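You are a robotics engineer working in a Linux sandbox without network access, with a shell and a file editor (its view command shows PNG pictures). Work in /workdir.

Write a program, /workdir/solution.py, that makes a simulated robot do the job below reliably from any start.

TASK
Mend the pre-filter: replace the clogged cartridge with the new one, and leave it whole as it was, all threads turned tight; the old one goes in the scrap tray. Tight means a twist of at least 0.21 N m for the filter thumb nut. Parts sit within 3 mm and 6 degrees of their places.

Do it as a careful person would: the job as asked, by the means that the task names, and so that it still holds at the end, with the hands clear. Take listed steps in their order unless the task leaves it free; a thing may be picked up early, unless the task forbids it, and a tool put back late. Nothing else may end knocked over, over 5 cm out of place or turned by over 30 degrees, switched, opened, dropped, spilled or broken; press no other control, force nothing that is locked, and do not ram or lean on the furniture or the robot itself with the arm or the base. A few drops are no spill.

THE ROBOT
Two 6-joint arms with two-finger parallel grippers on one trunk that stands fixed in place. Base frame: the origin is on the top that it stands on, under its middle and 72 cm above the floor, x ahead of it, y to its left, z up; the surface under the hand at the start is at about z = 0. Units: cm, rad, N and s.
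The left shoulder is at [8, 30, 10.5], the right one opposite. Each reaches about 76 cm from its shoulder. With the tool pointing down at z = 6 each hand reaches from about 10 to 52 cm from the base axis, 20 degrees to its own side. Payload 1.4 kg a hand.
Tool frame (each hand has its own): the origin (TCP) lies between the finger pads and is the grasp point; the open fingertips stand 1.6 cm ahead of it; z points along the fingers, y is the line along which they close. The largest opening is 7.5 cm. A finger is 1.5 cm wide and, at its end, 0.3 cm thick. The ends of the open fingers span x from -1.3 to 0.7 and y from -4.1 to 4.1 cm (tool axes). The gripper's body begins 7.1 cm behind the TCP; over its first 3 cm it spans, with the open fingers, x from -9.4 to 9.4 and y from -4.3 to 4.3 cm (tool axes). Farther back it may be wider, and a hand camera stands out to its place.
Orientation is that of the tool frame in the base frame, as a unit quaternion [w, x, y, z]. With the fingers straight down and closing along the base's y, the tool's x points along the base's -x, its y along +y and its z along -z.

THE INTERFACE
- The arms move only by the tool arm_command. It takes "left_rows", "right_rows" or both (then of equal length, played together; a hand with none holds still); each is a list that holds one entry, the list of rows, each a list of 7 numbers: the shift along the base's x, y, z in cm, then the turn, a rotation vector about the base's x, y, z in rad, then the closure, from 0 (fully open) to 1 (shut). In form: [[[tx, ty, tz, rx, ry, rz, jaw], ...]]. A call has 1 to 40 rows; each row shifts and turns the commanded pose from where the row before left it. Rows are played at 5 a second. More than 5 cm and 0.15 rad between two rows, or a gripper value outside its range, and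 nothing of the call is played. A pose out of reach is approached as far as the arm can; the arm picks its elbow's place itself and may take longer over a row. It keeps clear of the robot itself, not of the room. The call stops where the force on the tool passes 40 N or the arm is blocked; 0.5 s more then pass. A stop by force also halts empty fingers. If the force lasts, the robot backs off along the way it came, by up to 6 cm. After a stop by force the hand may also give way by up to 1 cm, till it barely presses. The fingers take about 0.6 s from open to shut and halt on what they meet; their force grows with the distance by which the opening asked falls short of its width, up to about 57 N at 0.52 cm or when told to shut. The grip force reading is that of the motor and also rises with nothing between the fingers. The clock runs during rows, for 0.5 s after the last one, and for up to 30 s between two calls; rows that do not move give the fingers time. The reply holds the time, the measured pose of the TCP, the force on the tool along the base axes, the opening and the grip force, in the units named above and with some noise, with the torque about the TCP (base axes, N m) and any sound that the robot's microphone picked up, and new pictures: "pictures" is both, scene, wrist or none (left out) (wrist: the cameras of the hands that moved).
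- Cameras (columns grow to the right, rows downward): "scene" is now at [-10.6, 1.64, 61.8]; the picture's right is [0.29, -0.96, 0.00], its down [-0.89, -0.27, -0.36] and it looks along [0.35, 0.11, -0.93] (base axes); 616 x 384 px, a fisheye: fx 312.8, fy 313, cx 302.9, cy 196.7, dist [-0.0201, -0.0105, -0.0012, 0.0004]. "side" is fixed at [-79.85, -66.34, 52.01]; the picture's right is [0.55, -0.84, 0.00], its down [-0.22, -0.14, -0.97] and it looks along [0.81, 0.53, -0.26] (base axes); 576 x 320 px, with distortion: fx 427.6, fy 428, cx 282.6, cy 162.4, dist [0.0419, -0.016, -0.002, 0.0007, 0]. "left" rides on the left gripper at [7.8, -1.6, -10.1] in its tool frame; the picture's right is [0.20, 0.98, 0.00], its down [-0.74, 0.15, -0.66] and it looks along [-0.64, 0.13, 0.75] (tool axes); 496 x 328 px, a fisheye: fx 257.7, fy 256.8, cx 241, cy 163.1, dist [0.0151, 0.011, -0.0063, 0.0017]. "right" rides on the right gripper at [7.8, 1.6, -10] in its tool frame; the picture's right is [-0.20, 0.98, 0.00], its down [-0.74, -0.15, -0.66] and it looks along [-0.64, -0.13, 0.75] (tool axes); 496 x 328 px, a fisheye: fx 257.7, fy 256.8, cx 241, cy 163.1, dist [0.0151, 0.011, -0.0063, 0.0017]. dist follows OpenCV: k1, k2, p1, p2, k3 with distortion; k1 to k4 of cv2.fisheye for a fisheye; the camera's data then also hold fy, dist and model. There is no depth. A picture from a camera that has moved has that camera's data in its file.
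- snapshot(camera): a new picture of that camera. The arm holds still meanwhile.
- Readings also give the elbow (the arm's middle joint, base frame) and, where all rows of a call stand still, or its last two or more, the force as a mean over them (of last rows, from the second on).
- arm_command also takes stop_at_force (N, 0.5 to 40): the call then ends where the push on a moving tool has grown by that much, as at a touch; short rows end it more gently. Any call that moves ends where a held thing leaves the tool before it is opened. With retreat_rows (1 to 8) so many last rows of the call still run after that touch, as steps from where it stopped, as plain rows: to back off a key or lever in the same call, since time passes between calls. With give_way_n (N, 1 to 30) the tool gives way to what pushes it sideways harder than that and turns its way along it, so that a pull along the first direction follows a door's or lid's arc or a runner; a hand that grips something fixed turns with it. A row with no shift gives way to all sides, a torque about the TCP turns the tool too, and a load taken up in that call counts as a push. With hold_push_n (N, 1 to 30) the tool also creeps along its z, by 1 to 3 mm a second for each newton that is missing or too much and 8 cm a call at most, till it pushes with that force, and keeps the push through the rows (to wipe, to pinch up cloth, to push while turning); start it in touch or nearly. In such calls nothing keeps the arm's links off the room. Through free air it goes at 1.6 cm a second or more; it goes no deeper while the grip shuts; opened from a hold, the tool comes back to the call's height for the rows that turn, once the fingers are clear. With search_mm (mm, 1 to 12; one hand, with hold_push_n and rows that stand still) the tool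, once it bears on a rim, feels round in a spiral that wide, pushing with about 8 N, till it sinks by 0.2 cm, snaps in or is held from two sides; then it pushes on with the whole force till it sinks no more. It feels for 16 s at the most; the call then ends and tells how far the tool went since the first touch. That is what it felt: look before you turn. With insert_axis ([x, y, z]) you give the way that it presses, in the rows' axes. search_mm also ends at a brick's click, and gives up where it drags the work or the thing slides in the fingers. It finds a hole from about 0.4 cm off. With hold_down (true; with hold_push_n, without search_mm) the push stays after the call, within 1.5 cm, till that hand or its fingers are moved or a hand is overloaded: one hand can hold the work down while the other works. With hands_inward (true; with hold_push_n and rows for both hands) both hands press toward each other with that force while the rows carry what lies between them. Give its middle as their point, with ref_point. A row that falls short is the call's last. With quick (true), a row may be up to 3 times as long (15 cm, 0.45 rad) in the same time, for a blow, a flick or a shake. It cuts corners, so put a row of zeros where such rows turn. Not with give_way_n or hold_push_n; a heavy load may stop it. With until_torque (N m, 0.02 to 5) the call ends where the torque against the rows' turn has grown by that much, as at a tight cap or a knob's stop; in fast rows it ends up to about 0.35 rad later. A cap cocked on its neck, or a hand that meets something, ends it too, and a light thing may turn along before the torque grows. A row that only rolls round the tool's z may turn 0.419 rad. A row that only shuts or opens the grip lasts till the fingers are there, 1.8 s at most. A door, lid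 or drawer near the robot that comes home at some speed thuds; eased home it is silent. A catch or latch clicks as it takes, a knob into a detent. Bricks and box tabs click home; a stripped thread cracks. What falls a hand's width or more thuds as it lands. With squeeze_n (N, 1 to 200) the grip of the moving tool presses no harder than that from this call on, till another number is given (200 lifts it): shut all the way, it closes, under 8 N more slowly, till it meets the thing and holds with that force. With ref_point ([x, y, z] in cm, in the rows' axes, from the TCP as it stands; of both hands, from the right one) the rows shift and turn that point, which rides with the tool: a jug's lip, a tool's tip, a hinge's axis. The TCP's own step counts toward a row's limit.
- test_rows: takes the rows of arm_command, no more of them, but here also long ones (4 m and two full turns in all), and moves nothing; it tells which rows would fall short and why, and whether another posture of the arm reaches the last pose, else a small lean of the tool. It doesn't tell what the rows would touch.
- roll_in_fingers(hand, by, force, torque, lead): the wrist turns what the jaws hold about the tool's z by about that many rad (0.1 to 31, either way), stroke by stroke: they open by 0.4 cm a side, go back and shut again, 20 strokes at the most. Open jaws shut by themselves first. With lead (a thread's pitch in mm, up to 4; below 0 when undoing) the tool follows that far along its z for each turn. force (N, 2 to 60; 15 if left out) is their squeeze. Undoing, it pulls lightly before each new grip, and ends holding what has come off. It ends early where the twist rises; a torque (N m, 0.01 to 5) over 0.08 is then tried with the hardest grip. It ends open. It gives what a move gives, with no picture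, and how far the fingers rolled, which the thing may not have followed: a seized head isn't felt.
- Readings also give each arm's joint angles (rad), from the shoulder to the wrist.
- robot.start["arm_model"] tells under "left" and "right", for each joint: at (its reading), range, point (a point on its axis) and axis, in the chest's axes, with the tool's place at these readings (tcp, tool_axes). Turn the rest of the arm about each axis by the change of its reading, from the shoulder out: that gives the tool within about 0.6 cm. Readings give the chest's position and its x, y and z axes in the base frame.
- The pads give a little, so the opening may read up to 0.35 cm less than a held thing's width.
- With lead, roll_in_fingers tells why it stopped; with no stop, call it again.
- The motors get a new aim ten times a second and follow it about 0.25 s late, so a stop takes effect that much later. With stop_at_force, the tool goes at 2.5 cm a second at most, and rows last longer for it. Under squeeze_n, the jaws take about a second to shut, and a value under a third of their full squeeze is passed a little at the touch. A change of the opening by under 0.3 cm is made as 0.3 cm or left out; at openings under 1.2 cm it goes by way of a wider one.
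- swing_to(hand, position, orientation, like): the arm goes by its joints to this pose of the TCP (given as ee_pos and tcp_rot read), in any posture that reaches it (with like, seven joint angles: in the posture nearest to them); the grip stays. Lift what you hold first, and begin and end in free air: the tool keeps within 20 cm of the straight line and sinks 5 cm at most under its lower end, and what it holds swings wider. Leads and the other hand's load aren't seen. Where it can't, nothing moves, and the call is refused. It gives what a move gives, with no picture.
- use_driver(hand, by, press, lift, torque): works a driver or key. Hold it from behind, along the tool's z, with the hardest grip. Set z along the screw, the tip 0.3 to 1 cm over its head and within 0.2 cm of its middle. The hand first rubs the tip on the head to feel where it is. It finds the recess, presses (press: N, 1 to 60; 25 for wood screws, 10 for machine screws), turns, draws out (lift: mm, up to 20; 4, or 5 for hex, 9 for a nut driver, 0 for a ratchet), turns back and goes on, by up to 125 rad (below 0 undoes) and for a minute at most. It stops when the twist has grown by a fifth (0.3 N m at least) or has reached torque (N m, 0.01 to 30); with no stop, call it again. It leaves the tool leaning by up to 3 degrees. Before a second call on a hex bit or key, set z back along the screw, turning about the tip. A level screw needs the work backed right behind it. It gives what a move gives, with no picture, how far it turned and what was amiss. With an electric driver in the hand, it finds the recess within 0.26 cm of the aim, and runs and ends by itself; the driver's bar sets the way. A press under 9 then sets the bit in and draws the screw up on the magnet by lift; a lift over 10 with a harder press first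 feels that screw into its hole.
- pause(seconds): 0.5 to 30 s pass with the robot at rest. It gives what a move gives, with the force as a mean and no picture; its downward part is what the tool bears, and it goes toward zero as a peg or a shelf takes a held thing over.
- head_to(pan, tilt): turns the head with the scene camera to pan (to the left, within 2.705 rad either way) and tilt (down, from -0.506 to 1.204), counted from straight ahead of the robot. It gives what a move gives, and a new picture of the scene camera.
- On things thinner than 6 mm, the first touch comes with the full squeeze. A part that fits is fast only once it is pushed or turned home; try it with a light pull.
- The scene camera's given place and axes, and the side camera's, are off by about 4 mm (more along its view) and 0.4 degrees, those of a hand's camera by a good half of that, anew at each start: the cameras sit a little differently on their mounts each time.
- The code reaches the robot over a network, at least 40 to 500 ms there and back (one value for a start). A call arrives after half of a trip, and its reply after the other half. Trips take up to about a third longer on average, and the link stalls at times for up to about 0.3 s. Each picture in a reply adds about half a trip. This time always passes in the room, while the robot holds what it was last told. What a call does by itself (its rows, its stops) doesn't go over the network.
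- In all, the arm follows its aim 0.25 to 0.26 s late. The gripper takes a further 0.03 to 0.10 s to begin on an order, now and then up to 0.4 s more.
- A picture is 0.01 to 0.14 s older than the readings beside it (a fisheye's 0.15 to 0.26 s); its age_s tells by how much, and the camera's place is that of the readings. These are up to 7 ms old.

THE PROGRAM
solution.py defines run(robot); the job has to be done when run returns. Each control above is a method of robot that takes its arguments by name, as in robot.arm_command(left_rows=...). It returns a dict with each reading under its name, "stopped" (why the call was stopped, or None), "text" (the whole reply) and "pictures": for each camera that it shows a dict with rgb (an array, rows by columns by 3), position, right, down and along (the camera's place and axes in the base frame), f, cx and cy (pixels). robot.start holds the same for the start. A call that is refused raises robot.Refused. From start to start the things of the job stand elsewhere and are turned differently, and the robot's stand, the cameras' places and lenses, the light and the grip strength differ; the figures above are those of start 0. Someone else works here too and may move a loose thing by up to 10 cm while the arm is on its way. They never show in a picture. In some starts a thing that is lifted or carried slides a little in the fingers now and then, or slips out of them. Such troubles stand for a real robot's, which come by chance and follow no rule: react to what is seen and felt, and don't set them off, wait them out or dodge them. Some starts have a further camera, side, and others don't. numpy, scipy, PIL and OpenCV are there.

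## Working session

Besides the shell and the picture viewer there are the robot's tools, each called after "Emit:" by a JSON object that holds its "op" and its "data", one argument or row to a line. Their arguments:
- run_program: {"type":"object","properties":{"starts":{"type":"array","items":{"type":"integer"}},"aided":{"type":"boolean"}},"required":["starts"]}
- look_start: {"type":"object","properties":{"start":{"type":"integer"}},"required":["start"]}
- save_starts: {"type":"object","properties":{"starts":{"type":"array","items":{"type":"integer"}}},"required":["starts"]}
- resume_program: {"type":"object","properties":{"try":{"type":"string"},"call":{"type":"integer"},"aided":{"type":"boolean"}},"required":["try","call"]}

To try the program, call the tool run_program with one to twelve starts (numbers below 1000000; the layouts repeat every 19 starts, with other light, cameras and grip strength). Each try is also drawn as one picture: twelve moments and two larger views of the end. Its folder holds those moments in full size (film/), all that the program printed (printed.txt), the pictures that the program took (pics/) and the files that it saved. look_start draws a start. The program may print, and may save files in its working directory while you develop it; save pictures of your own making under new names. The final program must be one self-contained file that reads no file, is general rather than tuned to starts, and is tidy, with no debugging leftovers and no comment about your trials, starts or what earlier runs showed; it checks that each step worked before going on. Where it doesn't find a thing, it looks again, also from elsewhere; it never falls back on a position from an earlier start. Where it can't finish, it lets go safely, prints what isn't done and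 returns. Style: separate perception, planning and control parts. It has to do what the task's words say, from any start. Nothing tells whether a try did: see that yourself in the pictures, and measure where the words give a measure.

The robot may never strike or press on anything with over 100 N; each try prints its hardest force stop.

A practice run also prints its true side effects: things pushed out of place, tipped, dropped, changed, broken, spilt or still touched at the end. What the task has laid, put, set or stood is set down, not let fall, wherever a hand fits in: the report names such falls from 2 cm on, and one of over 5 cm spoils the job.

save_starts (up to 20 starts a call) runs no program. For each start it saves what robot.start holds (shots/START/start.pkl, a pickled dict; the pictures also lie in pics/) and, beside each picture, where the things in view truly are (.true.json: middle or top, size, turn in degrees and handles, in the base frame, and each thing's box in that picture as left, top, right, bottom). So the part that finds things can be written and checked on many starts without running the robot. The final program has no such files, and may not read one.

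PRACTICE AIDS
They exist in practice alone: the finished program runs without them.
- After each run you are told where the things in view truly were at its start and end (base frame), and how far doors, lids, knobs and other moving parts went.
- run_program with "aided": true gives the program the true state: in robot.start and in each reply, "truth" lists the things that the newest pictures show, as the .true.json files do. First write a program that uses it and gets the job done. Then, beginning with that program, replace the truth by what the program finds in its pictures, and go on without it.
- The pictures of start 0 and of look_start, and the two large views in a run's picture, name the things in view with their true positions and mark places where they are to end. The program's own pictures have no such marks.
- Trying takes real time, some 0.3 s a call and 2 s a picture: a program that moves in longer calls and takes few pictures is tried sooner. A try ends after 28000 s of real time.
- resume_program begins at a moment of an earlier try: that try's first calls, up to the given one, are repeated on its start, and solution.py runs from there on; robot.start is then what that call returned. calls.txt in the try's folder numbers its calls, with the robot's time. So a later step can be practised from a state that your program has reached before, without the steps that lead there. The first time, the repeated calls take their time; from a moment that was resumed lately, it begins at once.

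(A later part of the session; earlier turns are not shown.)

Emit:
{"op": "run_program", "data": {
  "starts": [91,92,93,94,95,96,97,98,99,100,101,102]
}}

```text
start 91: the program ran to its end; ended at 918 s after 539 calls; force stops 0; side effects: none; picture: runs/035_start91/film.png
truly, at the start (base frame, cm): water filter base middle [17.0, -8.5, 6.6], turned -74.0 degrees; new cartridge middle [20.5, 25.0, 3.5], turned -90.0 degrees; filter barrel middle [17.0, -8.5, 6.6], turned -74.0 degrees; filter cover middle [17.0, -8.5, 10.3], turned -74.0 degrees; filter thumb nut middle [17.0, -8.5, 11.7], turned -74.0 degrees; rod cap middle [17.0, -8.5, 13.3], turned -74.0 degrees; clogged cartridge middle [17.0, -8.5, 6.0], turned -74.0 degrees; scrap tray top [21.9, -24.4, 0.4], turned -87.0 degrees; scrap tray middle [21.9, -24.4, 1.3], turned -87.0 degrees; blue cartridge tray middle [20.5, 25.0, 1.1], turned -90.0 degrees; water filter leaflet middle [44.8, -5.1, 13.3], turned -91.0 degrees; flat batteries drawer middle [67.7, 13.8, 30.4], slid to 0.0 (shut 0.0, open 9.0); coat buttons drawer middle [67.7, 13.8, 37.0], slid to 0.0 (shut 0.0, open 9.0); spare pegs drawer middle [67.7, 4.6, 30.4], slid to 0.0 (shut 0.0, open 9.0); odds and ends drawer middle [67.7, -13.8, 30.4], slid to 0.0 (shut 0.0, open 9.0)
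truly, at the end (base frame, cm): water filter base middle [17.0, -8.5, 6.6], turned -74.0 degrees; new cartridge middle [17.1, -8.4, 6.0], turned -99.0 degrees; filter barrel middle [17.1, -8.5, 6.6], turned -75.0 degrees; filter cover middle [17.0, -8.5, 10.3], turned -79.0 degrees; filter thumb nut middle [17.0, -8.5, 11.7], turned -20.0 degrees; rod cap middle [17.0, -8.5, 13.3], turned -75.0 degrees; clogged cartridge middle [20.6, -25.0, 3.4], turned -49.0 degrees; scrap tray top [21.9, -24.4, 0.4], turned -87.0 degrees; blue cartridge tray middle [20.5, 24.9, 1.1], turned -90.0 degrees; scrap tray middle [21.9, -24.4, 1.3], turned -87.0 degrees
truly, parts that move: flat batteries drawer slides from 0 (shut) to 90 (open) mm: 0 at the start, 0 to 0 on the way, 0 at the end; coat buttons drawer slides from 0 (shut) to 90 (open) mm: 0 at the start, 0 to 0 on the way, 0 at the end; spare pegs drawer slides from 0 (shut) to 90 (open) mm: 0 at the start, 0 to 0 on the way, 0 at the end; odds and ends drawer slides from 0 (shut) to 90 (open) mm: 0 at the start, 0 to 0 on the way, 0 at the end
The thumb nut is tightened to 0.30 N m.
The filter is whole and tight, with the new cartridge in it.

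start 92: the program ran to its end; ended at 926 s after 525 calls; force stops 0; side effects: none; picture: runs/035_start92/film.png
truly, at the start (base frame, cm): water filter base middle [17.3, 2.4, 6.6], turned -62.0 degrees; new cartridge middle [19.7, 25.1, 3.5], turned -93.0 degrees; filter barrel middle [17.3, 2.4, 6.6], turned -62.0 degrees; filter cover middle [17.3, 2.4, 10.3], turned -62.0 degrees; filter thumb nut middle [17.3, 2.4, 11.7], turned -62.0 degrees; rod cap middle [17.3, 2.4, 13.3], turned -62.0 degrees; clogged cartridge middle [17.3, 2.4, 6.0], turned -62.0 degrees; scrap tray top [23.2, -24.4, 0.4], turned -86.0 degrees; scrap tray middle [23.2, -24.4, 1.3], turned -86.0 degrees; blue cartridge tray middle [19.7, 25.1, 1.1], turned -93.0 degrees; water filter leaflet middle [46.1, -3.3, 13.3], turned -78.0 degrees; white linen tray middle [49.5, -39.0, -18.2], turned -90.0 degrees; odds and ends drawer middle [67.7, -13.8, 30.4], slid to 0.0 (shut 0.0, open 9.0); flat batteries drawer middle [67.7, 13.8, 30.4], slid to 0.0 (shut 0.0, open 9.0); spare batteries drawer middle [67.7, -13.8, 37.0], slid to 0.0 (shut 0.0, open 9.0); coat buttons drawer middle [67.7, 13.8, 37.0], slid to 0.0 (shut 0.0, open 9.0)
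truly, at the end (base frame, cm): water filter base middle [17.3, 2.4, 6.6], turned -62.0 degrees; new cartridge middle [17.3, 2.3, 6.0], turned 151.0 degrees; filter barrel middle [17.2, 2.4, 6.6], turned -63.0 degrees; filter cover middle [17.3, 2.4, 10.3], turned -69.0 degrees; filter thumb nut middle [17.3, 2.4, 11.7], turned -12.0 degrees; rod cap middle [17.3, 2.4, 13.3], turned -60.0 degrees; clogged cartridge middle [22.2, -23.4, 3.4], turned -66.0 degrees; scrap tray top [23.2, -24.4, 0.4], turned -86.0 degrees; blue cartridge tray middle [19.7, 25.1, 1.1], turned -93.0 degrees; scrap tray middle [23.2, -24.4, 1.3], turned -86.0 degrees
truly, parts that move: odds and ends drawer slides from 0 (shut) to 90 (open) mm: 0 at the start, 0 to 0 on the way, 0 at the end; flat batteries drawer slides from 0 (shut) to 90 (open) mm: 0 at the start, 0 to 0 on the way, 0 at the end; spare batteries drawer slides from 0 (shut) to 90 (open) mm: 0 at the start, 0 to 0 on the way, 0 at the end; coat buttons drawer slides from 0 (shut) to 90 (open) mm: 0 at the start, 0 to 0 on the way, 0 at the end; rubber bands drawer slides from 0 (shut) to 90 (open) mm: 0 at the start, 0 to 0 on the way, 0 at the end
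The thumb nut is tightened to 0.30 N m.
The filter is whole and tight, with the new cartridge in it.

start 93: the program ran to its end; ended at 1029 s after 546 calls; force stops 0; side effects: none; picture: runs/035_start93/film.png
truly, at the start (base frame, cm): water filter base middle [18.7, 2.7, 6.6], turned -75.0 degrees; new cartridge middle [20.5, 30.0, 3.5], turned -90.0 degrees; cartridge seal middle [18.7, 2.7, 9.6], turned -75.0 degrees; filter barrel middle [18.7, 2.7, 6.6], turned -75.0 degrees; filter cover middle [18.7, 2.7, 10.3], turned -75.0 degrees; filter thumb nut middle [18.7, 2.7, 11.7], turned -75.0 degrees; rod cap middle [18.7, 2.7, 13.3], turned -75.0 degrees; clogged cartridge middle [18.7, 2.7, 6.0], turned -75.0 degrees; scrap tray top [20.5, -20.0, 0.4], turned -90.0 degrees; blue cartridge tray middle [20.5, 30.0, 1.1], turned -90.0 degrees; scrap tray middle [20.5, -20.0, 1.3], turned -90.0 degrees; water filter leaflet middle [44.6, 1.2, 13.3], turned -94.0 degrees; flat batteries drawer middle [67.7, 18.8, 30.4], slid to 0.0 (shut 0.0, open 9.0); odds and ends drawer middle [67.7, -8.8, 30.4], slid to 0.0 (shut 0.0, open 9.0); spare pegs drawer middle [67.7, 9.6, 30.4], slid to 0.0 (shut 0.0, open 9.0); coat buttons drawer middle [67.7, 18.8, 37.0], slid to 0.0 (shut 0.0, open 9.0)
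truly, at the end (base frame, cm): water filter base middle [18.7, 2.7, 6.6], turned -76.0 degrees; new cartridge middle [18.7, 2.6, 6.0], turned 137.0 degrees; cartridge seal middle [18.7, 2.7, 9.6], turned -75.0 degrees; filter barrel middle [18.6, 2.8, 6.6], turned -80.0 degrees; filter cover middle [18.6, 2.7, 10.3], turned -83.0 degrees; filter thumb nut middle [18.7, 2.7, 11.7], turned -24.0 degrees; rod cap middle [18.7, 2.7, 13.3], turned -76.0 degrees; clogged cartridge middle [20.0, -18.9, 3.4], turned -85.0 degrees; scrap tray top [20.5, -20.0, 0.4], turned -90.0 degrees; blue cartridge tray middle [20.4, 30.0, 1.1], turned -90.0 degrees; scrap tray middle [20.5, -20.0, 1.3], turned -90.0 degrees
truly, parts that move: flat batteries drawer slides from 0 (shut) to 90 (open) mm: 0 at the start, 0 to 0 on the way, 0 at the end; odds and ends drawer slides from 0 (shut) to 90 (open) mm: 0 at the start, 0 to 0 on the way, 0 at the end; spare pegs drawer slides from 0 (shut) to 90 (open) mm: 0 at the start, 0 to 0 on the way, 0 at the end; coat buttons drawer slides from 0 (shut) to 90 (open) mm: 0 at the start, 0 to 0 on the way, 0 at the end; spare batteries drawer slides from 0 (shut) to 90 (open) mm: 0 at the start, 0 to 0 on the way, 0 at the end; rubber bands drawer slides from 0 (shut) to 90 (open) mm: 0 at the start, 0 to 0 on the way, 0 at the end
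The thumb nut is tightened to 0.33 N m.
The filter is whole and tight, with the new cartridge in it.

start 94: the program ran to its end; ended at 978 s after 578 calls; force stops 0; side effects: none; picture: runs/035_start94/film.png
truly, at the start (base frame, cm): water filter base middle [13.2, 10.5, 6.6], turned -106.0 degrees; new cartridge middle [20.5, 30.0, 3.5], turned -90.0 degrees; filter barrel middle [13.2, 10.5, 6.6], turned -106.0 degrees; filter cover middle [13.2, 10.5, 10.3], turned -106.0 degrees; filter thumb nut middle [13.2, 10.5, 11.7], turned -106.0 degrees; rod cap middle [13.2, 10.5, 13.3], turned -106.0 degrees; clogged cartridge middle [13.2, 10.5, 6.0], turned -106.0 degrees; scrap tray top [25.5, -21.6, 0.4], turned -88.0 degrees; scrap tray middle [25.5, -21.6, 1.3], turned -88.0 degrees; blue cartridge tray middle [20.5, 30.0, 1.1], turned -90.0 degrees; water filter leaflet middle [46.9, -1.1, 13.3], turned -87.0 degrees; flat batteries drawer middle [67.7, 18.8, 30.4], slid to 0.0 (shut 0.0, open 9.0); massager frame middle [22.5, -34.0, -16.2], turned -90.0 degrees; toothbrush station base middle [20.5, 23.0, -18.0], turned -90.0 degrees; spare pegs drawer middle [67.7, 9.6, 30.4], slid to 0.0 (shut 0.0, open 9.0); odds and ends drawer middle [67.7, -8.8, 30.4], slid to 0.0 (shut 0.0, open 9.0)
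truly, at the end (base frame, cm): water filter base middle [13.2, 10.5, 6.6], turned -107.0 degrees; new cartridge middle [13.2, 10.5, 6.0], turned 131.0 degrees; filter barrel middle [13.1, 10.5, 6.6], turned -109.0 degrees; filter cover middle [13.1, 10.5, 10.3], turned -111.0 degrees; filter thumb nut middle [13.2, 10.5, 11.7], turned -31.0 degrees; rod cap middle [13.2, 10.5, 13.3], turned -105.0 degrees; clogged cartridge middle [25.0, -20.4, 3.4], turned -106.0 degrees; scrap tray top [25.5, -21.6, 0.4], turned -88.0 degrees; blue cartridge tray middle [20.4, 30.0, 1.1], turned -90.0 degrees; scrap tray middle [25.5, -21.6, 1.3], turned -88.0 degrees; massager frame middle [22.5, -34.0, -16.2], turned -90.0 degrees
truly, parts that move: flat batteries drawer slides from 0 (shut) to 90 (open) mm: 0 at the start, 0 to 0 on the way, 0 at the end; spare pegs drawer slides from 0 (shut) to 90 (open) mm: 0 at the start, 0 to 0 on the way, 0 at the end; odds and ends drawer slides from 0 (shut) to 90 (open) mm: 0 at the start, 0 to 0 on the way, 0 at the end
The thumb nut is tightened to 0.31 N m.
The filter is whole and tight, with the new cartridge in it.

start 95: the program ran to its end; ended at 901 s after 534 calls; force stops 0; side effects: none; picture: runs/035_start95/film.png
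truly, at the start (base frame, cm): water filter base middle [14.1, 8.5, 6.6], turned -145.0 degrees; new cartridge middle [19.8, 23.6, 3.5], turned -91.0 degrees; filter barrel middle [14.1, 8.5, 6.6], turned -145.0 degrees; filter cover middle [14.1, 8.5, 10.3], turned -145.0 degrees; filter thumb nut middle [14.1, 8.5, 11.7], turned -145.0 degrees; rod cap middle [14.1, 8.5, 13.3], turned -145.0 degrees; clogged cartridge middle [14.1, 8.5, 6.0], turned -145.0 degrees; scrap tray top [22.9, -19.2, 0.4], turned -92.0 degrees; scrap tray middle [22.9, -19.2, 1.3], turned -92.0 degrees; blue cartridge tray middle [19.8, 23.6, 1.1], turned -91.0 degrees; water filter leaflet middle [45.7, -0.5, 13.3], turned -99.0 degrees; rechargeable battery middle [64.2, 20.5, 31.5], turned 90.0 degrees; flat batteries drawer middle [67.7, 18.8, 30.4], slid to 0.0 (shut 0.0, open 9.0); spare pegs drawer middle [67.7, 9.6, 30.4], slid to 0.0 (shut 0.0, open 9.0); coat buttons drawer middle [67.7, 18.8, 37.0], slid to 0.0 (shut 0.0, open 9.0); odds and ends drawer middle [67.7, -8.8, 30.4], slid to 0.0 (shut 0.0, open 9.0)
truly, at the end (base frame, cm): water filter base middle [14.1, 8.5, 6.6], turned -145.0 degrees; new cartridge middle [14.2, 8.6, 6.0], turned 154.0 degrees; filter barrel middle [14.1, 8.5, 6.6], turned -144.0 degrees; filter cover middle [14.1, 8.5, 10.3], turned -141.0 degrees; filter thumb nut middle [14.1, 8.5, 11.7], turned -89.0 degrees; rod cap middle [14.1, 8.5, 13.3], turned -146.0 degrees; clogged cartridge middle [22.5, -18.1, 3.4], turned -147.0 degrees; scrap tray top [22.9, -19.2, 0.4], turned -92.0 degrees; blue cartridge tray middle [19.8, 23.6, 1.1], turned -91.0 degrees; scrap tray middle [22.9, -19.2, 1.3], turned -92.0 degrees
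truly, parts that move: flat batteries drawer slides from 0 (shut) to 90 (open) mm: 0 at the start, 0 to 0 on the way, 0 at the end; spare pegs drawer slides from 0 (shut) to 90 (open) mm: 0 at the start, 0 to 0 on the way, 0 at the end; coat buttons drawer slides from 0 (shut) to 90 (open) mm: 0 at the start, 0 to 0 on the way, 0 at the end; odds and ends drawer slides from 0 (shut) to 90 (open) mm: 0 at the start, 0 to 0 on the way, 0 at the end; spare batteries drawer slides from 0 (shut) to 90 (open) mm: 0 at the start, 0 to 0 on the way, 0 at the end
The thumb nut is tightened to 0.31 N m.
The filter is whole and tight, with the new cartridge in it.

start 96: the program ran to its end; ended at 978 s after 528 calls; force stops 0; side effects: none; picture: runs/035_start96/film.png
truly, at the start (base frame, cm): water filter base middle [19.3, -18.1, 6.6], turned -123.0 degrees; new cartridge middle [18.0, 4.0, 3.5], turned -109.0 degrees; cartridge seal middle [19.3, -18.1, 9.6], turned -123.0 degrees; filter barrel middle [19.3, -18.1, 6.6], turned -123.0 degrees; filter cover middle [19.3, -18.1, 10.3], turned -123.0 degrees; filter thumb nut middle [19.3, -18.1, 11.7], turned -123.0 degrees; rod cap middle [19.3, -18.1, 13.3], turned -123.0 degrees; clogged cartridge middle [19.3, -18.1, 6.0], turned -123.0 degrees; scrap tray top [20.5, -40.0, 0.4], turned -90.0 degrees; water filter leaflet middle [41.0, -20.2, 13.3], turned -93.0 degrees; scrap tray middle [20.5, -40.0, 1.3], turned -90.0 degrees; blue cartridge tray middle [18.0, 4.0, 1.1], turned -109.0 degrees; odds and ends drawer middle [67.7, -28.8, 30.4], slid to 0.0 (shut 0.0, open 9.0); rubber bands drawer middle [67.7, -19.6, 30.4], slid to 0.0 (shut 0.0, open 9.0); spare batteries drawer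 middle [67.7, -28.8, 37.0], slid to 0.0 (shut 0.0, open 9.0)
truly, at the end (base frame, cm): water filter base middle [19.3, -18.1, 6.6], turned -123.0 degrees; new cartridge middle [19.4, -18.1, 6.0], turned -165.0 degrees; cartridge seal middle [19.3, -18.0, 9.6], turned -122.0 degrees; filter barrel middle [19.3, -18.1, 6.6], turned -177.0 degrees; filter cover middle [19.2, -18.1, 10.3], turned -126.0 degrees; filter thumb nut middle [19.3, -18.1, 11.7], turned -73.0 degrees; rod cap middle [19.3, -18.1, 13.3], turned -123.0 degrees; clogged cartridge middle [19.4, -39.2, 3.4], turned -152.0 degrees; scrap tray top [20.5, -40.0, 0.4], turned -90.0 degrees; scrap tray middle [20.5, -40.0, 1.3], turned -90.0 degrees; water filter leaflet middle [41.0, -20.2, 13.3], turned -93.0 degrees
truly, parts that move: odds and ends drawer slides from 0 (shut) to 90 (open) mm: 0 at the start, 0 to 0 on the way, 0 at the end; rubber bands drawer slides from 0 (shut) to 90 (open) mm: 0 at the start, 0 to 0 on the way, 0 at the end; spare batteries drawer slides from 0 (shut) to 90 (open) mm: 0 at the start, 0 to 0 on the way, 0 at the end; hose washers drawer slides from 0 (shut) to 90 (open) mm: 0 at the start, 0 to 0 on the way, 0 at the end
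The thumb nut is tightened to 0.32 N m.
The filter is whole and tight, with the new cartridge in it.

start 97: the program ran to its end; ended at 931 s after 532 calls; force stops 0; side effects: none; picture: runs/035_start97/film.png
truly, at the start (base frame, cm): water filter base middle [17.2, 9.6, 6.6], turned -61.0 degrees; new cartridge middle [20.5, 30.0, 3.5], turned -90.0 degrees; cartridge seal middle [17.2, 9.6, 9.6], turned -61.0 degrees; filter barrel middle [17.2, 9.6, 6.6], turned -61.0 degrees; filter cover middle [17.2, 9.6, 10.3], turned -61.0 degrees; filter thumb nut middle [17.2, 9.6, 11.7], turned -61.0 degrees; rod cap middle [17.2, 9.6, 13.3], turned -61.0 degrees; clogged cartridge middle [17.2, 9.6, 6.0], turned -61.0 degrees; scrap tray top [20.5, -20.0, 0.4], turned -90.0 degrees; blue cartridge tray middle [20.5, 30.0, 1.1], turned -90.0 degrees; scrap tray middle [20.5, -20.0, 1.3], turned -90.0 degrees; water filter leaflet middle [47.5, 0.4, 13.3], turned -85.0 degrees; flat batteries drawer middle [67.7, 18.8, 30.4], slid to 0.0 (shut 0.0, open 9.0); spare pegs drawer middle [67.7, 9.6, 30.4], slid to 0.0 (shut 0.0, open 9.0); odds and ends drawer middle [67.7, -8.8, 30.4], slid to 0.0 (shut 0.0, open 9.0); coat buttons drawer middle [67.7, 18.8, 37.0], slid to 0.0 (shut 0.0, open 9.0)
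truly, at the end (base frame, cm): water filter base middle [17.2, 9.6, 6.6], turned -61.0 degrees; new cartridge middle [17.2, 9.7, 6.0], turned 141.0 degrees; cartridge seal middle [17.2, 9.6, 9.6], turned -20.0 degrees; filter barrel middle [17.2, 9.6, 6.6], turned -64.0 degrees; filter cover middle [17.2, 9.6, 10.3], turned -66.0 degrees; filter thumb nut middle [17.2, 9.6, 11.7], turned -10.0 degrees; rod cap middle [17.2, 9.6, 13.3], turned -50.0 degrees; clogged cartridge middle [20.1, -18.7, 3.4], turned -73.0 degrees; scrap tray top [20.5, -20.0, 0.4], turned -90.0 degrees; blue cartridge tray middle [20.5, 30.0, 1.1], turned -90.0 degrees; scrap tray middle [20.5, -20.0, 1.3], turned -90.0 degrees
truly, parts that move: flat batteries drawer slides from 0 (shut) to 90 (open) mm: 0 at the start, 0 to 0 on the way, 0 at the end; spare pegs drawer slides from 0 (shut) to 90 (open) mm: 0 at the start, 0 to 0 on the way, 0 at the end; odds and ends drawer slides from 0 (shut) to 90 (open) mm: 0 at the start, 0 to 0 on the way, 0 at the end; coat buttons drawer slides from 0 (shut) to 90 (open) mm: 0 at the start, 0 to 0 on the way, 0 at the end; spare batteries drawer slides from 0 (shut) to 90 (open) mm: 0 at the start, 0 to 0 on the way, 0 at the end
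The thumb nut is tightened to 0.31 N m.
The filter is whole and tight, with the new cartridge in it.

start 98: the program ran to its end; ended at 898 s after 518 calls; force stops 0; side effects: none; picture: runs/035_start98/film.png
truly, at the start (base frame, cm): water filter base middle [15.3, 9.9, 6.6], turned -104.0 degrees; new cartridge middle [20.4, 29.9, 3.5], turned -89.0 degrees; filter barrel middle [15.3, 9.9, 6.6], turned -104.0 degrees; filter cover middle [15.3, 9.9, 10.3], turned -104.0 degrees; filter thumb nut middle [15.3, 9.9, 11.7], turned -104.0 degrees; rod cap middle [15.3, 9.9, 13.3], turned -104.0 degrees; clogged cartridge middle [15.3, 9.9, 6.0], turned -104.0 degrees; scrap tray top [21.6, -19.4, 0.4], turned -93.0 degrees; blue cartridge tray middle [20.4, 29.9, 1.1], turned -89.0 degrees; scrap tray middle [21.6, -19.4, 1.3], turned -93.0 degrees; water filter leaflet middle [45.0, 0.5, 13.3], turned -107.0 degrees; flat batteries drawer middle [67.7, 18.8, 30.4], slid to 0.0 (shut 0.0, open 9.0); spare pegs drawer middle [67.7, 9.6, 30.4], slid to 0.0 (shut 0.0, open 9.0); odds and ends drawer middle [67.7, -8.8, 30.4], slid to 0.0 (shut 0.0, open 9.0); coat buttons drawer middle [67.7, 18.8, 37.0], slid to 0.0 (shut 0.0, open 9.0); rechargeable battery middle [66.3, -10.5, 38.1], turned 90.0 degrees
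truly, at the end (base frame, cm): water filter base middle [15.3, 9.9, 6.6], turned -104.0 degrees; new cartridge middle [15.4, 9.9, 6.0], turned 137.0 degrees; filter barrel middle [15.2, 10.0, 6.6], turned -106.0 degrees; filter cover middle [15.3, 9.9, 10.3], turned -106.0 degrees; filter thumb nut middle [15.3, 9.9, 11.7], turned -36.0 degrees; rod cap middle [15.3, 9.9, 13.3], turned -102.0 degrees; clogged cartridge middle [21.0, -18.2, 3.4], turned -110.0 degrees; scrap tray top [21.6, -19.4, 0.4], turned -93.0 degrees; blue cartridge tray middle [20.3, 29.9, 1.1], turned -89.0 degrees; scrap tray middle [21.6, -19.4, 1.3], turned -93.0 degrees
truly, parts that move: flat batteries drawer slides from 0 (shut) to 90 (open) mm: 0 at the start, 0 to 0 on the way, 0 at the end; spare pegs drawer slides from 0 (shut) to 90 (open) mm: 0 at the start, 0 to 0 on the way, 0 at the end; odds and ends drawer slides from 0 (shut) to 90 (open) mm: 0 at the start, 0 to 0 on the way, 0 at the end; coat buttons drawer slides from 0 (shut) to 90 (open) mm: 0 at the start, 0 to 0 on the way, 0 at the end; spare batteries drawer slides from 0 (shut) to 90 (open) mm: 0 at the start, 0 to 0 on the way, 0 at the end
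The thumb nut is tightened to 0.30 N m.
The filter is whole and tight, with the new cartridge in it.

start 99: the program ran to its end; ended at 839 s after 448 calls; force stops 0; side effects: none; picture: runs/035_start99/film.png
truly, at the start (base frame, cm): water filter base middle [24.0, 31.3, 6.6], turned 154.0 degrees; new cartridge middle [12.1, 5.8, 3.5], turned 77.0 degrees; cartridge seal middle [24.0, 31.3, 9.6], turned 154.0 degrees; filter barrel middle [24.0, 31.3, 6.6], turned 154.0 degrees; filter cover middle [24.0, 31.3, 10.3], turned 154.0 degrees; filter thumb nut middle [24.0, 31.3, 11.7], turned 154.0 degrees; rod cap middle [24.0, 31.3, 13.3], turned 154.0 degrees; clogged cartridge middle [24.0, 31.3, 6.0], turned 154.0 degrees; scrap tray top [9.5, 50.0, 0.4], turned 90.0 degrees; blue cartridge tray middle [12.1, 5.8, 1.1], turned 77.0 degrees; scrap tray middle [9.5, 50.0, 1.3], turned 90.0 degrees
truly, at the end (base frame, cm): water filter base middle [24.0, 31.3, 6.6], turned 154.0 degrees; new cartridge middle [24.0, 31.2, 6.0], turned 157.0 degrees; cartridge seal middle [23.9, 31.3, 9.6], turned 160.0 degrees; filter barrel middle [21.9, 59.2, 3.6], turned -149.0 degrees; filter cover middle [24.3, 5.5, 0.8], turned 99.0 degrees; filter thumb nut middle [24.3, 49.1, 0.6], turned -59.0 degrees; rod cap middle [25.2, 14.4, 0.9], turned 112.0 degrees; clogged cartridge middle [9.3, 48.6, 3.4], turned -128.0 degrees; scrap tray top [9.5, 50.0, 0.4], turned 90.0 degrees; scrap tray middle [9.5, 50.0, 1.3], turned 90.0 degrees; water filter leaflet middle [-14.7, 31.6, 13.3], turned 82.0 degrees
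Trying again: the arm cannot bring the barrel to its place.
Trying again: the arm cannot bring the barrel to its place.
Trying again: the arm cannot bring the barrel to its place.
Trying again: the arm cannot bring the barrel to its place.
Could not put on the barrel: the arm cannot bring the barrel to its place.
Not done: put on the barrel; put on the cover; put on the thumb nut; tighten the thumb nut; put on the cap; check the filter

start 100: the program ran to its end; ended at 892 s after 529 calls; force stops 0; side effects: none; picture: runs/035_start100/film.png
truly, at the start (base frame, cm): water filter base middle [11.4, 2.6, 6.6], turned -101.0 degrees; new cartridge middle [18.2, 23.5, 3.5], turned -88.0 degrees; filter barrel middle [11.4, 2.6, 6.6], turned -101.0 degrees; filter cover middle [11.4, 2.6, 10.3], turned -101.0 degrees; filter thumb nut middle [11.4, 2.6, 11.7], turned -101.0 degrees; rod cap middle [11.4, 2.6, 13.3], turned -101.0 degrees; clogged cartridge middle [11.4, 2.6, 6.0], turned -101.0 degrees; scrap tray top [20.9, -18.6, 0.4], turned -89.0 degrees; scrap tray middle [20.9, -18.6, 1.3], turned -89.0 degrees; blue cartridge tray middle [18.2, 23.5, 1.1], turned -88.0 degrees; water filter leaflet middle [47.2, 3.0, 13.3], turned -99.0 degrees; flat batteries drawer middle [67.7, 18.8, 30.4], slid to 0.0 (shut 0.0, open 9.0); spare pegs drawer middle [67.7, 9.6, 30.4], slid to 0.0 (shut 0.0, open 9.0); coat buttons drawer middle [67.7, 18.8, 37.0], slid to 0.0 (shut 0.0, open 9.0); odds and ends drawer middle [67.7, -8.8, 30.4], slid to 0.0 (shut 0.0, open 9.0); rechargeable battery middle [66.3, -10.5, 38.1], turned 90.0 degrees
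truly, at the end (base frame, cm): water filter base middle [11.4, 2.6, 6.6], turned -101.0 degrees; new cartridge middle [11.4, 2.5, 6.0], turned 154.0 degrees; filter barrel middle [11.4, 2.6, 6.6], turned -103.0 degrees; filter cover middle [11.4, 2.6, 10.3], turned -108.0 degrees; filter thumb nut middle [11.4, 2.6, 11.7], turned -79.0 degrees; rod cap middle [11.4, 2.6, 13.3], turned -100.0 degrees; clogged cartridge middle [20.3, -17.3, 3.4], turned -96.0 degrees; scrap tray top [20.9, -18.6, 0.4], turned -89.0 degrees; blue cartridge tray middle [18.2, 23.5, 1.1], turned -88.0 degrees; scrap tray middle [20.9, -18.6, 1.3], turned -89.0 degrees
truly, parts that move: flat batteries drawer slides from 0 (shut) to 90 (open) mm: 0 at the start, 0 to 0 on the way, 0 at the end; spare pegs drawer slides from 0 (shut) to 90 (open) mm: 0 at the start, 0 to 0 on the way, 0 at the end; coat buttons drawer slides from 0 (shut) to 90 (open) mm: 0 at the start, 0 to 0 on the way, 0 at the end; odds and ends drawer slides from 0 (shut) to 90 (open) mm: 0 at the start, 0 to 0 on the way, 0 at the end; spare batteries drawer slides from 0 (shut) to 90 (open) mm: 0 at the start, 0 to 0 on the way, 0 at the end
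The thumb nut is tightened to 0.31 N m.
The filter is whole and tight, with the new cartridge in it.

start 101: the program ran to its end; ended at 1130 s after 528 calls; force stops 0; side effects: none; picture: runs/035_start101/film.png
truly, at the start (base frame, cm): water filter base middle [9.6, 14.1, 6.6], turned -82.0 degrees; new cartridge middle [19.8, 29.8, 3.5], turned -89.0 degrees; filter barrel middle [9.6, 14.1, 6.6], turned -82.0 degrees; filter cover middle [9.6, 14.1, 10.3], turned -82.0 degrees; filter thumb nut middle [9.6, 14.1, 11.7], turned -82.0 degrees; rod cap middle [9.6, 14.1, 13.3], turned -82.0 degrees; clogged cartridge middle [9.6, 14.1, 6.0], turned -82.0 degrees; scrap tray top [23.0, -18.9, 0.4], turned -87.0 degrees; scrap tray middle [23.0, -18.9, 1.3], turned -87.0 degrees; blue cartridge tray middle [19.8, 29.8, 1.1], turned -89.0 degrees; water filter leaflet middle [48.1, -5.1, 13.3], turned -92.0 degrees; flat batteries drawer middle [67.7, 18.8, 30.4], slid to 0.0 (shut 0.0, open 9.0); coat buttons drawer middle [67.7, 18.8, 37.0], slid to 0.0 (shut 0.0, open 9.0); spare pegs drawer middle [67.7, 9.6, 30.4], slid to 0.0 (shut 0.0, open 9.0); tap washers drawer middle [67.7, 9.6, 37.0], slid to 0.0 (shut 0.0, open 9.0); rubber bands drawer middle [67.7, 0.4, 30.4], slid to 0.0 (shut 0.0, open 9.0)
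truly, at the end (base frame, cm): water filter base middle [9.6, 14.1, 6.6], turned -83.0 degrees; new cartridge middle [9.7, 14.0, 6.0], turned 150.0 degrees; filter barrel middle [9.6, 14.0, 6.6], turned -85.0 degrees; filter cover middle [9.6, 14.1, 10.3], turned -83.0 degrees; filter thumb nut middle [9.6, 14.1, 11.7], turned -20.0 degrees; rod cap middle [9.6, 14.1, 13.3], turned -82.0 degrees; clogged cartridge middle [22.3, -17.4, 3.4], turned -101.0 degrees; scrap tray top [23.0, -18.9, 0.4], turned -87.0 degrees; blue cartridge tray middle [19.8, 29.8, 1.1], turned -89.0 degrees; scrap tray middle [23.0, -18.9, 1.3], turned -87.0 degrees
truly, parts that move: flat batteries drawer slides from 0 (shut) to 90 (open) mm: 0 at the start, 0 to 0 on the way, 0 at the end; coat buttons drawer slides from 0 (shut) to 90 (open) mm: 0 at the start, 0 to 0 on the way, 0 at the end; spare pegs drawer slides from 0 (shut) to 90 (open) mm: 0 at the start, 0 to 0 on the way, 0 at the end; tap washers drawer slides from 0 (shut) to 90 (open) mm: 0 at the start, 0 to 0 on the way, 0 at the end; rubber bands drawer slides from 0 (shut) to 90 (open) mm: 0 at the start, 0 to 0 on the way, 0 at the end
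The thumb nut is tightened to 0.31 N m.
The filter is whole and tight, with the new cartridge in it.

start 102: the program ran to its end; ended at 993 s after 535 calls; force stops 0; side effects: none; picture: runs/035_start102/film.png
truly, at the start (base frame, cm): water filter base middle [18.2, -4.3, 6.6], turned -136.0 degrees; new cartridge middle [16.5, 19.3, 3.5], turned -82.0 degrees; filter barrel middle [18.2, -4.3, 6.6], turned -136.0 degrees; filter cover middle [18.2, -4.3, 10.3], turned -136.0 degrees; filter thumb nut middle [18.2, -4.3, 11.7], turned -136.0 degrees; rod cap middle [18.2, -4.3, 13.3], turned -136.0 degrees; clogged cartridge middle [18.2, -4.3, 6.0], turned -136.0 degrees; scrap tray top [21.7, -24.3, 0.4], turned -85.0 degrees; scrap tray middle [21.7, -24.3, 1.3], turned -85.0 degrees; water filter leaflet middle [42.1, -5.6, 13.3], turned -94.0 degrees; blue cartridge tray middle [16.5, 19.3, 1.1], turned -82.0 degrees; flat batteries drawer middle [67.7, 13.8, 30.4], slid to 0.0 (shut 0.0, open 9.0); coat buttons drawer middle [67.7, 13.8, 37.0], slid to 0.0 (shut 0.0, open 9.0); spare pegs drawer middle [67.7, 4.6, 30.4], slid to 0.0 (shut 0.0, open 9.0); odds and ends drawer middle [67.7, -13.8, 30.4], slid to 0.0 (shut 0.0, open 9.0)
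truly, at the end (base frame, cm): water filter base middle [18.2, -4.3, 6.6], turned -136.0 degrees; new cartridge middle [18.1, -4.3, 6.0], turned -95.0 degrees; filter barrel middle [18.1, -4.3, 6.6], turned -137.0 degrees; filter cover middle [18.1, -4.3, 10.3], turned -141.0 degrees; filter thumb nut middle [18.2, -4.3, 11.7], turned -111.0 degrees; rod cap middle [18.2, -4.3, 13.3], turned -136.0 degrees; clogged cartridge middle [20.6, -26.2, 3.4], turned -117.0 degrees; scrap tray top [21.7, -24.3, 0.4], turned -85.0 degrees; scrap tray middle [21.7, -24.3, 1.3], turned -85.0 degrees; blue cartridge tray middle [16.5, 19.3, 1.1], turned -82.0 degrees
truly, parts that move: flat batteries drawer slides from 0 (shut) to 90 (open) mm: 0 at the start, 0 to 0 on the way, 0 at the end; coat buttons drawer slides from 0 (shut) to 90 (open) mm: 0 at the start, 0 to 0 on the way, 0 at the end; spare pegs drawer slides from 0 (shut) to 90 (open) mm: 0 at the start, 0 to 0 on the way, 0 at the end; odds and ends drawer slides from 0 (shut) to 90 (open) mm: 0 at the start, 0 to 0 on the way, 0 at the end
The thumb nut is tightened to 0.30 N m.
The filter is whole and tight, with the new cartridge in it.
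```

View /workdir/runs/035_start99/film.png

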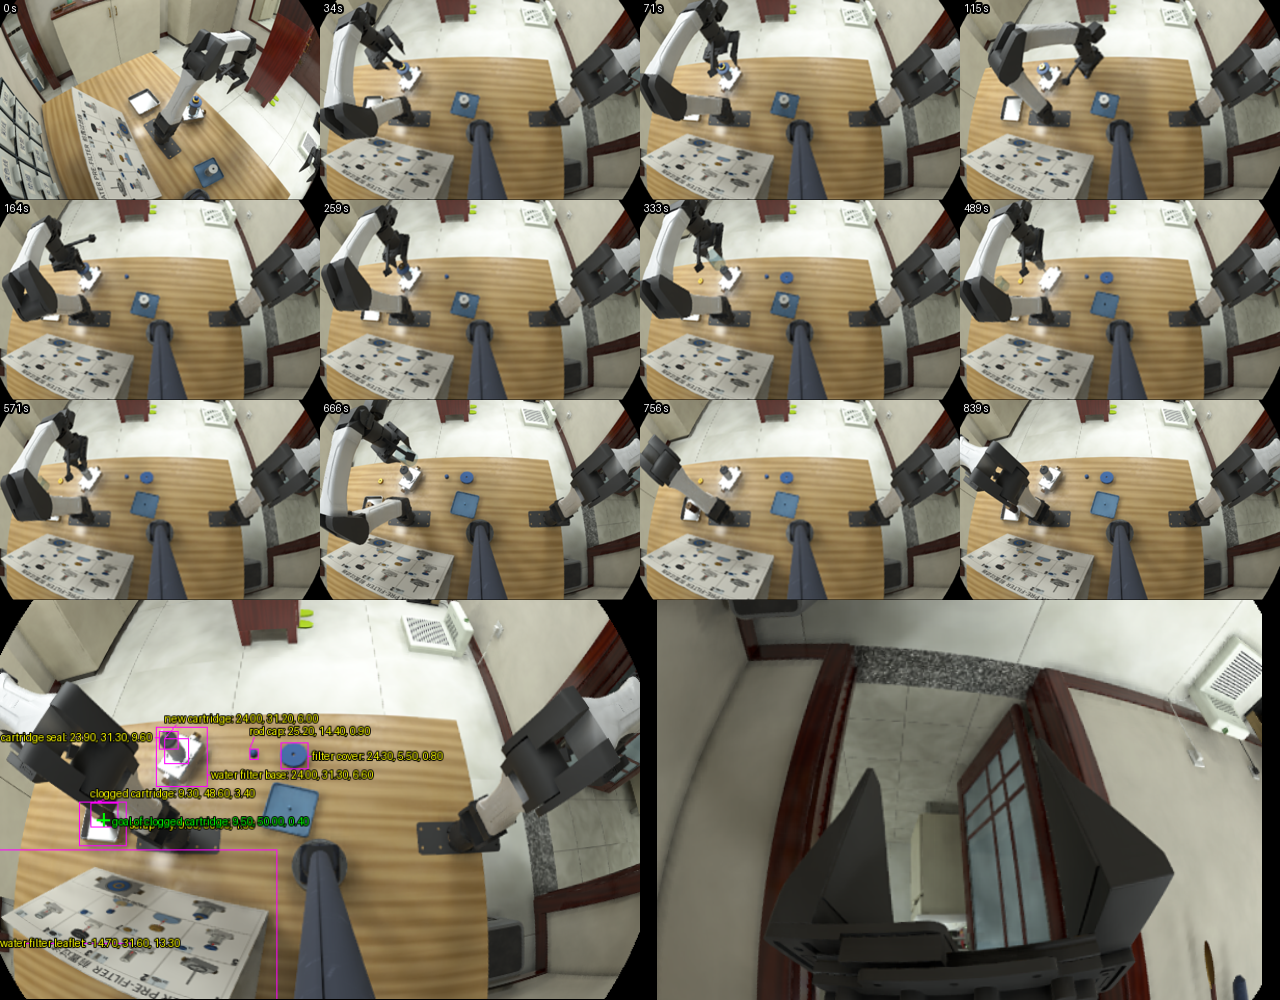

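```bash
cd /workdir; for r in 028_start61 018_start42 017_start23; do f=runs/$r/trace.txt; [ -f $f ] || f=runs/$r/printed.txt; [ -f $f ] && { echo "-- $r"; grep "grip \|TROUBLE" $f | cut -c1-130; awk '/mount barrel/{p=1} /mount cover/{p=0} p' $f | grep "held fit\|test_rows" | cut -c1-200 | head -8; }; done; awk '{print $1,$2,$4}' runs/035_start99/calls.txt | sed -n '285,345p' | awk '{printf "%s:%s:%s ", $1,$2,substr($3,1,4)}'; cat src/40_model.py | sed -n 1,110p
```

```text
-- 028_start61
   grip cap pitch 0.10 turn 0.00 from [24.09 31.11 12.4 ] to [25.42 14.28  0.  ]
   grip thumb nut pitch 0.10 turn 0.00 from [24.08 31.1  11.7 ] to [23.33 49.36  0.  ]
   grip cover pitch 0.10 turn 0.00 from [24.09 31.11  9.6 ] to [24.76  5.34  0.  ]
   grip barrel pitch 0.25 turn 0.00 from [24.16 31.11  3.  ] to [22.01 59.99  0.  ]
   grip seal pitch 0.10 turn 0.00 from [24.21 31.12  9.  ] to [11.59 62.52  0.  ]
   grip clogged cartridge pitch 0.25 turn 0.00 from [24.19 31.13  3.  ] to [10.24 50.35  0.4 ]
   grip new cartridge pitch 0.20 turn 0.00 from [12.49  5.52  0.55] to [24.18 31.12  3.  ]
   grip seal pitch 0.10 turn 0.00 from [11.45 62.6  -0.25] to [24.14 31.12  9.  ]
   grip barrel pitch 0.25 turn 0.00 from [21.71 59.91 -0.17] to [24.18 31.12  3.  ]
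   grip cover pitch 0.10 turn 0.00 from [26.72  3.07 -0.1 ] to [24.22 31.12  9.6 ]
   grip thumb nut pitch 0.10 turn 0.00 from [23.18 49.43  0.15] to [24.2 31.1 11.7]
   grip cap pitch 0.10 turn 0.00 from [25.35 14.17 -0.1 ] to [24.12 31.12 12.4 ]
      held fit d [1.39 0.19 0.91] turn [-0.11 -0.47 -0.  ] s0.53 n140
-- 018_start42
   grip cap pitch 0.10 turn 0.00 from [24.06 31.11 12.4 ] to [24.83 47.92  0.  ]
   grip thumb nut pitch 0.10 turn 0.00 from [24.05 31.08 11.7 ] to [25.42 14.29  0.  ]
!! #125 t=248.9 TROUBLE the part slipped out of the fingers
   grip cover pitch 0.10 turn 0.00 from [24.07 31.11  9.6 ] to [26.    7.67  0.  ]
   grip barrel pitch 0.25 turn 0.00 from [24.14 31.12  3.  ] to [22.69 58.47  0.  ]
   grip seal pitch 0.10 turn 0.00 from [24.2  31.13  9.  ] to [18.09 15.37  0.  ]
   grip clogged cartridge pitch 0.25 turn 0.00 from [24.19 31.12  3.  ] to [ 9.5 50.8  0.4]
   grip new cartridge pitch 0.20 turn 0.00 from [12.36  5.59  0.61] to [24.19 31.12  3.  ]
   grip seal pitch 0.10 turn 0.00 from [18.07 15.42 -0.19] to [24.26 31.17  9.  ]
   grip barrel pitch 0.25 turn 0.00 from [22.34 58.49 -0.24] to [24.16 31.13  3.  ]
   grip cover pitch 0.10 turn 0.00 from [25.9   7.59 -0.05] to [24.22 31.17  9.6 ]
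   grip thumb nut pitch 0.10 turn -1.20 from [21.86 24.    0.12] to [24.15 31.13 11.7 ]
   grip cap pitch 0.10 turn 0.00 from [24.77 47.99 -0.07] to [24.09 31.09 12.4 ]
      held fit d [1.51 0.21 1.42] turn [-0.07 -0.56 -0.  ] s0.53 n149
-- 017_start23
   grip cap pitch 0.10 turn 0.00 from [24.08 31.15 12.4 ] to [24.85 47.9   0.  ]
   grip thumb nut pitch 0.10 turn 0.00 from [24.08 31.14 11.7 ] to [25.44 14.27  0.  ]
   grip cover pitch 0.10 turn 0.00 from [24.1  31.14  9.6 ] to [23.78  4.6   0.  ]
   grip barrel pitch 0.25 turn 0.00 from [24.16 31.15  3.  ] to [21.55 59.09  0.  ]
   grip seal pitch 0.10 turn 0.00 from [24.2  31.17  9.  ] to [16.9  15.67  0.  ]
   grip clogged cartridge pitch 0.25 turn 0.00 from [24.18 31.14  3.  ] to [ 9.31 50.32  0.4 ]
   grip new cartridge pitch 0.20 turn 0.00 from [12.34  5.61  0.59] to [24.18 31.14  3.  ]
   grip seal pitch 0.10 turn 0.45 from [16.81 15.68 -0.25] to [24.38 31.37  9.  ]
   grip barrel pitch 0.25 turn 0.00 from [21.16 59.13 -0.19] to [24.19 31.22  3.  ]
   grip cover pitch 0.10 turn 0.00 from [23.74  4.55 -0.09] to [24.22 31.25  9.6 ]
   grip thumb nut pitch 0.10 turn 0.00 from [25.33 14.26  0.07] to [24.17 31.22 11.7 ]
   grip cap pitch 0.10 turn 0.00 from [24.81 48.02 -0.09] to [24.12 31.15 12.4 ]
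      held fit d [ 1.17 -0.03  0.82] turn [-0.21 -0.71 -0.  ] s0.52 n149
285:550.2:arm_ 286:553.4:arm_ 287:555.0:arm_ 288:556.5:arm_ 289:558.0:arm_ 290:559.6:arm_ 291:561.2:arm_ 292:563.6:arm_ 293:565.6:arm_ 294:567.5:arm_ 295:569.5:arm_ 296:571.1:arm_ 297:573.1:arm_ 298:574.5:arm_ 299:576.1:arm_ 300:577.5:arm_ 301:578.8:arm_ 302:580.3:arm_ 303:581.2:arm_ 304:582.6:arm_ 305:584.3:arm_ 306:584.6:test 307:587.0:arm_ 308:587.9:arm_ 309:588.6:test 310:593.0:arm_ 311:594.0:arm_ 312:594.5:test 313:594.9:test 314:597.8:arm_ 315:600.4:arm_ 316:602.2:arm_ 317:604.6:arm_ 318:605.6:arm_ 319:606.4:test 320:612.4:arm_ 321:613.4:arm_ 322:614.6:arm_ 323:614.9:snap 324:615.5:test 325:621.4:arm_ 326:622.8:arm_ 327:624.2:arm_ 328:625.5:arm_ 329:626.9:arm_ 330:628.3:arm_ 331:629.3:arm_ 332:630.7:arm_ 333:632.2:arm_ 334:632.7:test 335:637.5:arm_ 336:638.5:arm_ 337:639.0:test 338:643.4:arm_ 339:644.4:arm_ 340:645.0:test 341:645.3:test 342:648.2:arm_ 343:650.8:arm_ 344:651.7:arm_ 345:653.6:arm_ 
# =============================================================================
# Perception: where the arm truly is
# =============================================================================

JOINTS = [0, 1, 3, 4, 5, 6]    # the third of the seven readings is no joint
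LEAST_BEND = 0.45              # of the elbow; a straighter arm cannot follow a line
BACKLASH = np.array([2.8, 0.6, 0.6, 1.7, 2.0, 3.5]) * 1e-3


class Sighting(NamedTuple):
    """An upright landmark as the hand camera saw it."""
    angles: np.ndarray
    pose: Pose                 # in the camera's frame
    scale: np.ndarray          # turns a miss of its place and its lean into standard errors
    height: float              # its true height


class ArmModel:
    """Kinematics as read, and as corrected by the hand camera.

    The errors are a shift of the TCP in the resting posture, a turn of the whole
    arm, and an offset for each joint after the first.
    """

    USUAL = np.r_[0, 0, 0.1, np.radians([0, -1.0, 0, 0.6, 0.15, 0, 0, 0])]
    SPREAD = np.r_[0.15, 0.15, 0.15, np.radians([0.25, 0.3, 0.6, 0.4, 0.5, 3.5, 2.5, 3.5])]
    MOUNT_SPREAD = np.array([0.25] * 3 + [0.004] * 3)
    VIEW_NOISE = np.array([0.04] * 3 + [0.002] * 2)

    def __init__(self, start, side):
        model, chest = start["arm_model"][side], np.array(start["chest position"])
        self.side = side
        self.rest = np.array(model["at"])[JOINTS]
        self.limits = np.array(model["range"])[JOINTS]
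        self.limits[2, 0] = LEAST_BEND
        self.pivots = np.array(model["point"])[JOINTS] + chest
        self.hinges = unit(np.array(model["axis"])[JOINTS])
        self.tool = Pose(np.array(model["tcp"]) + chest,
                         Rotation.from_matrix(np.array(model["tool_axes"]).T).as_matrix())
        self.foot = self.pivots[0] * FLAT
        self.drawn_mount = tool_reading(start, side).inverse().then(
            camera_reading(start["pictures"][side]))
        self.mount, self.mount_support = self.drawn_mount, 0.0
        self.assume(self.USUAL)

    def chain(self, angles):
        """The tool's pose, and each joint's place and axis, as they read."""
        link, places, axes = Pose(np.zeros(3)), [], []
        for pivot, hinge, angle in zip(self.pivots, self.hinges, angles - self.rest):
            places.append(link.outer(pivot))
            axes.append(link.axes @ hinge)
            turn = rot(hinge * angle)
            link = link.then(Pose(pivot - turn @ pivot, turn))
        return link.then(self.tool), np.array(places), np.array(axes)

    def as_read(self, angles):
        return self.chain(angles)[0]

    def assume(self, errors):
        turn = rot(errors[3:6])
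        self.errors, self.offsets = errors, np.r_[0, errors[6:]]
        resting = turn @ self.as_read(self.rest + self.offsets).at
        self.footing = Pose(self.tool.at + errors[:3] - resting, turn)

    def pose(self, angles):
        """The tool's true pose."""
        return self.footing.then(self.as_read(angles + self.offsets))

    def solve(self, pose, near):
        """Joint angles for a true pose, and their margin to the joints' stops."""
        goal, angles = self.footing.inverse().then(pose), near + self.offsets
        for _ in range(60):
            tool, places, axes = self.chain(angles)
            miss = np.r_[goal.at - tool.at, 20 * rotvec(goal.axes @ tool.axes.T)]
            if norm(miss) < 1e-3:
                break
            slope = np.vstack([np.cross(axes, tool.at - places).T, 20 * axes.T])
            step = np.linalg.solve(slope.T @ slope + 0.5 * np.eye(6), slope.T @ miss)
            angles = angles + step * min(1, 0.4 / np.abs(step).max())
        angles = angles - self.offsets
        margin = np.minimum(angles - self.limits[:, 0], self.limits[:, 1] - angles).min()
        return angles, min(margin, 1 - 20 * norm(miss))

    def clipped(self, angles):
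        """The angles, kept off the joints' stops."""
        return np.clip(angles, self.limits[:, 0] + 0.02, self.limits[:, 1] - 0.02)

    def angles_of(self, reply):
        """Joint readings, refined by the finer reading of the tool's pose."""
        angles = np.array(reply[self.side + "_joint angles"])[JOINTS]
        tool, places, axes = self.chain(angles)
        read = tool_reading(reply, self.side)
        slope = np.vstack([np.cross(axes, tool.at - places).T / 0.006,
                           axes.T / 0.0009, np.eye(6) / 0.0006])
        miss = np.r_[(read.at - tool.at) / 0.006,
                     rotvec(read.axes @ tool.axes.T) / 0.0009, np.zeros(6)]
        return angles + np.linalg.lstsq(slope, miss, rcond=None)[0]

    def limbs(self, angles):
        """Balls, as (point, radius), that cover the arm and its hand."""
        tool, places, _ = self.chain(angles)
        balls = [(a + share * (b - a), 5.0) for a, b in zip(places, places[1:])
                 for share in np.linspace(0, 1, 2 + int(norm(b - a) / 3))]
        hand = [((5, 0, -10), 7.0), ((-4, 0, -9), 7.5), ((0, 0, -3), 6.5)]
        return balls + [(tool.outer(point), radius) for point, radius in hand]

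    def bearing(self, point):
        return np.arctan2(*(point - self.foot)[1::-1])
```

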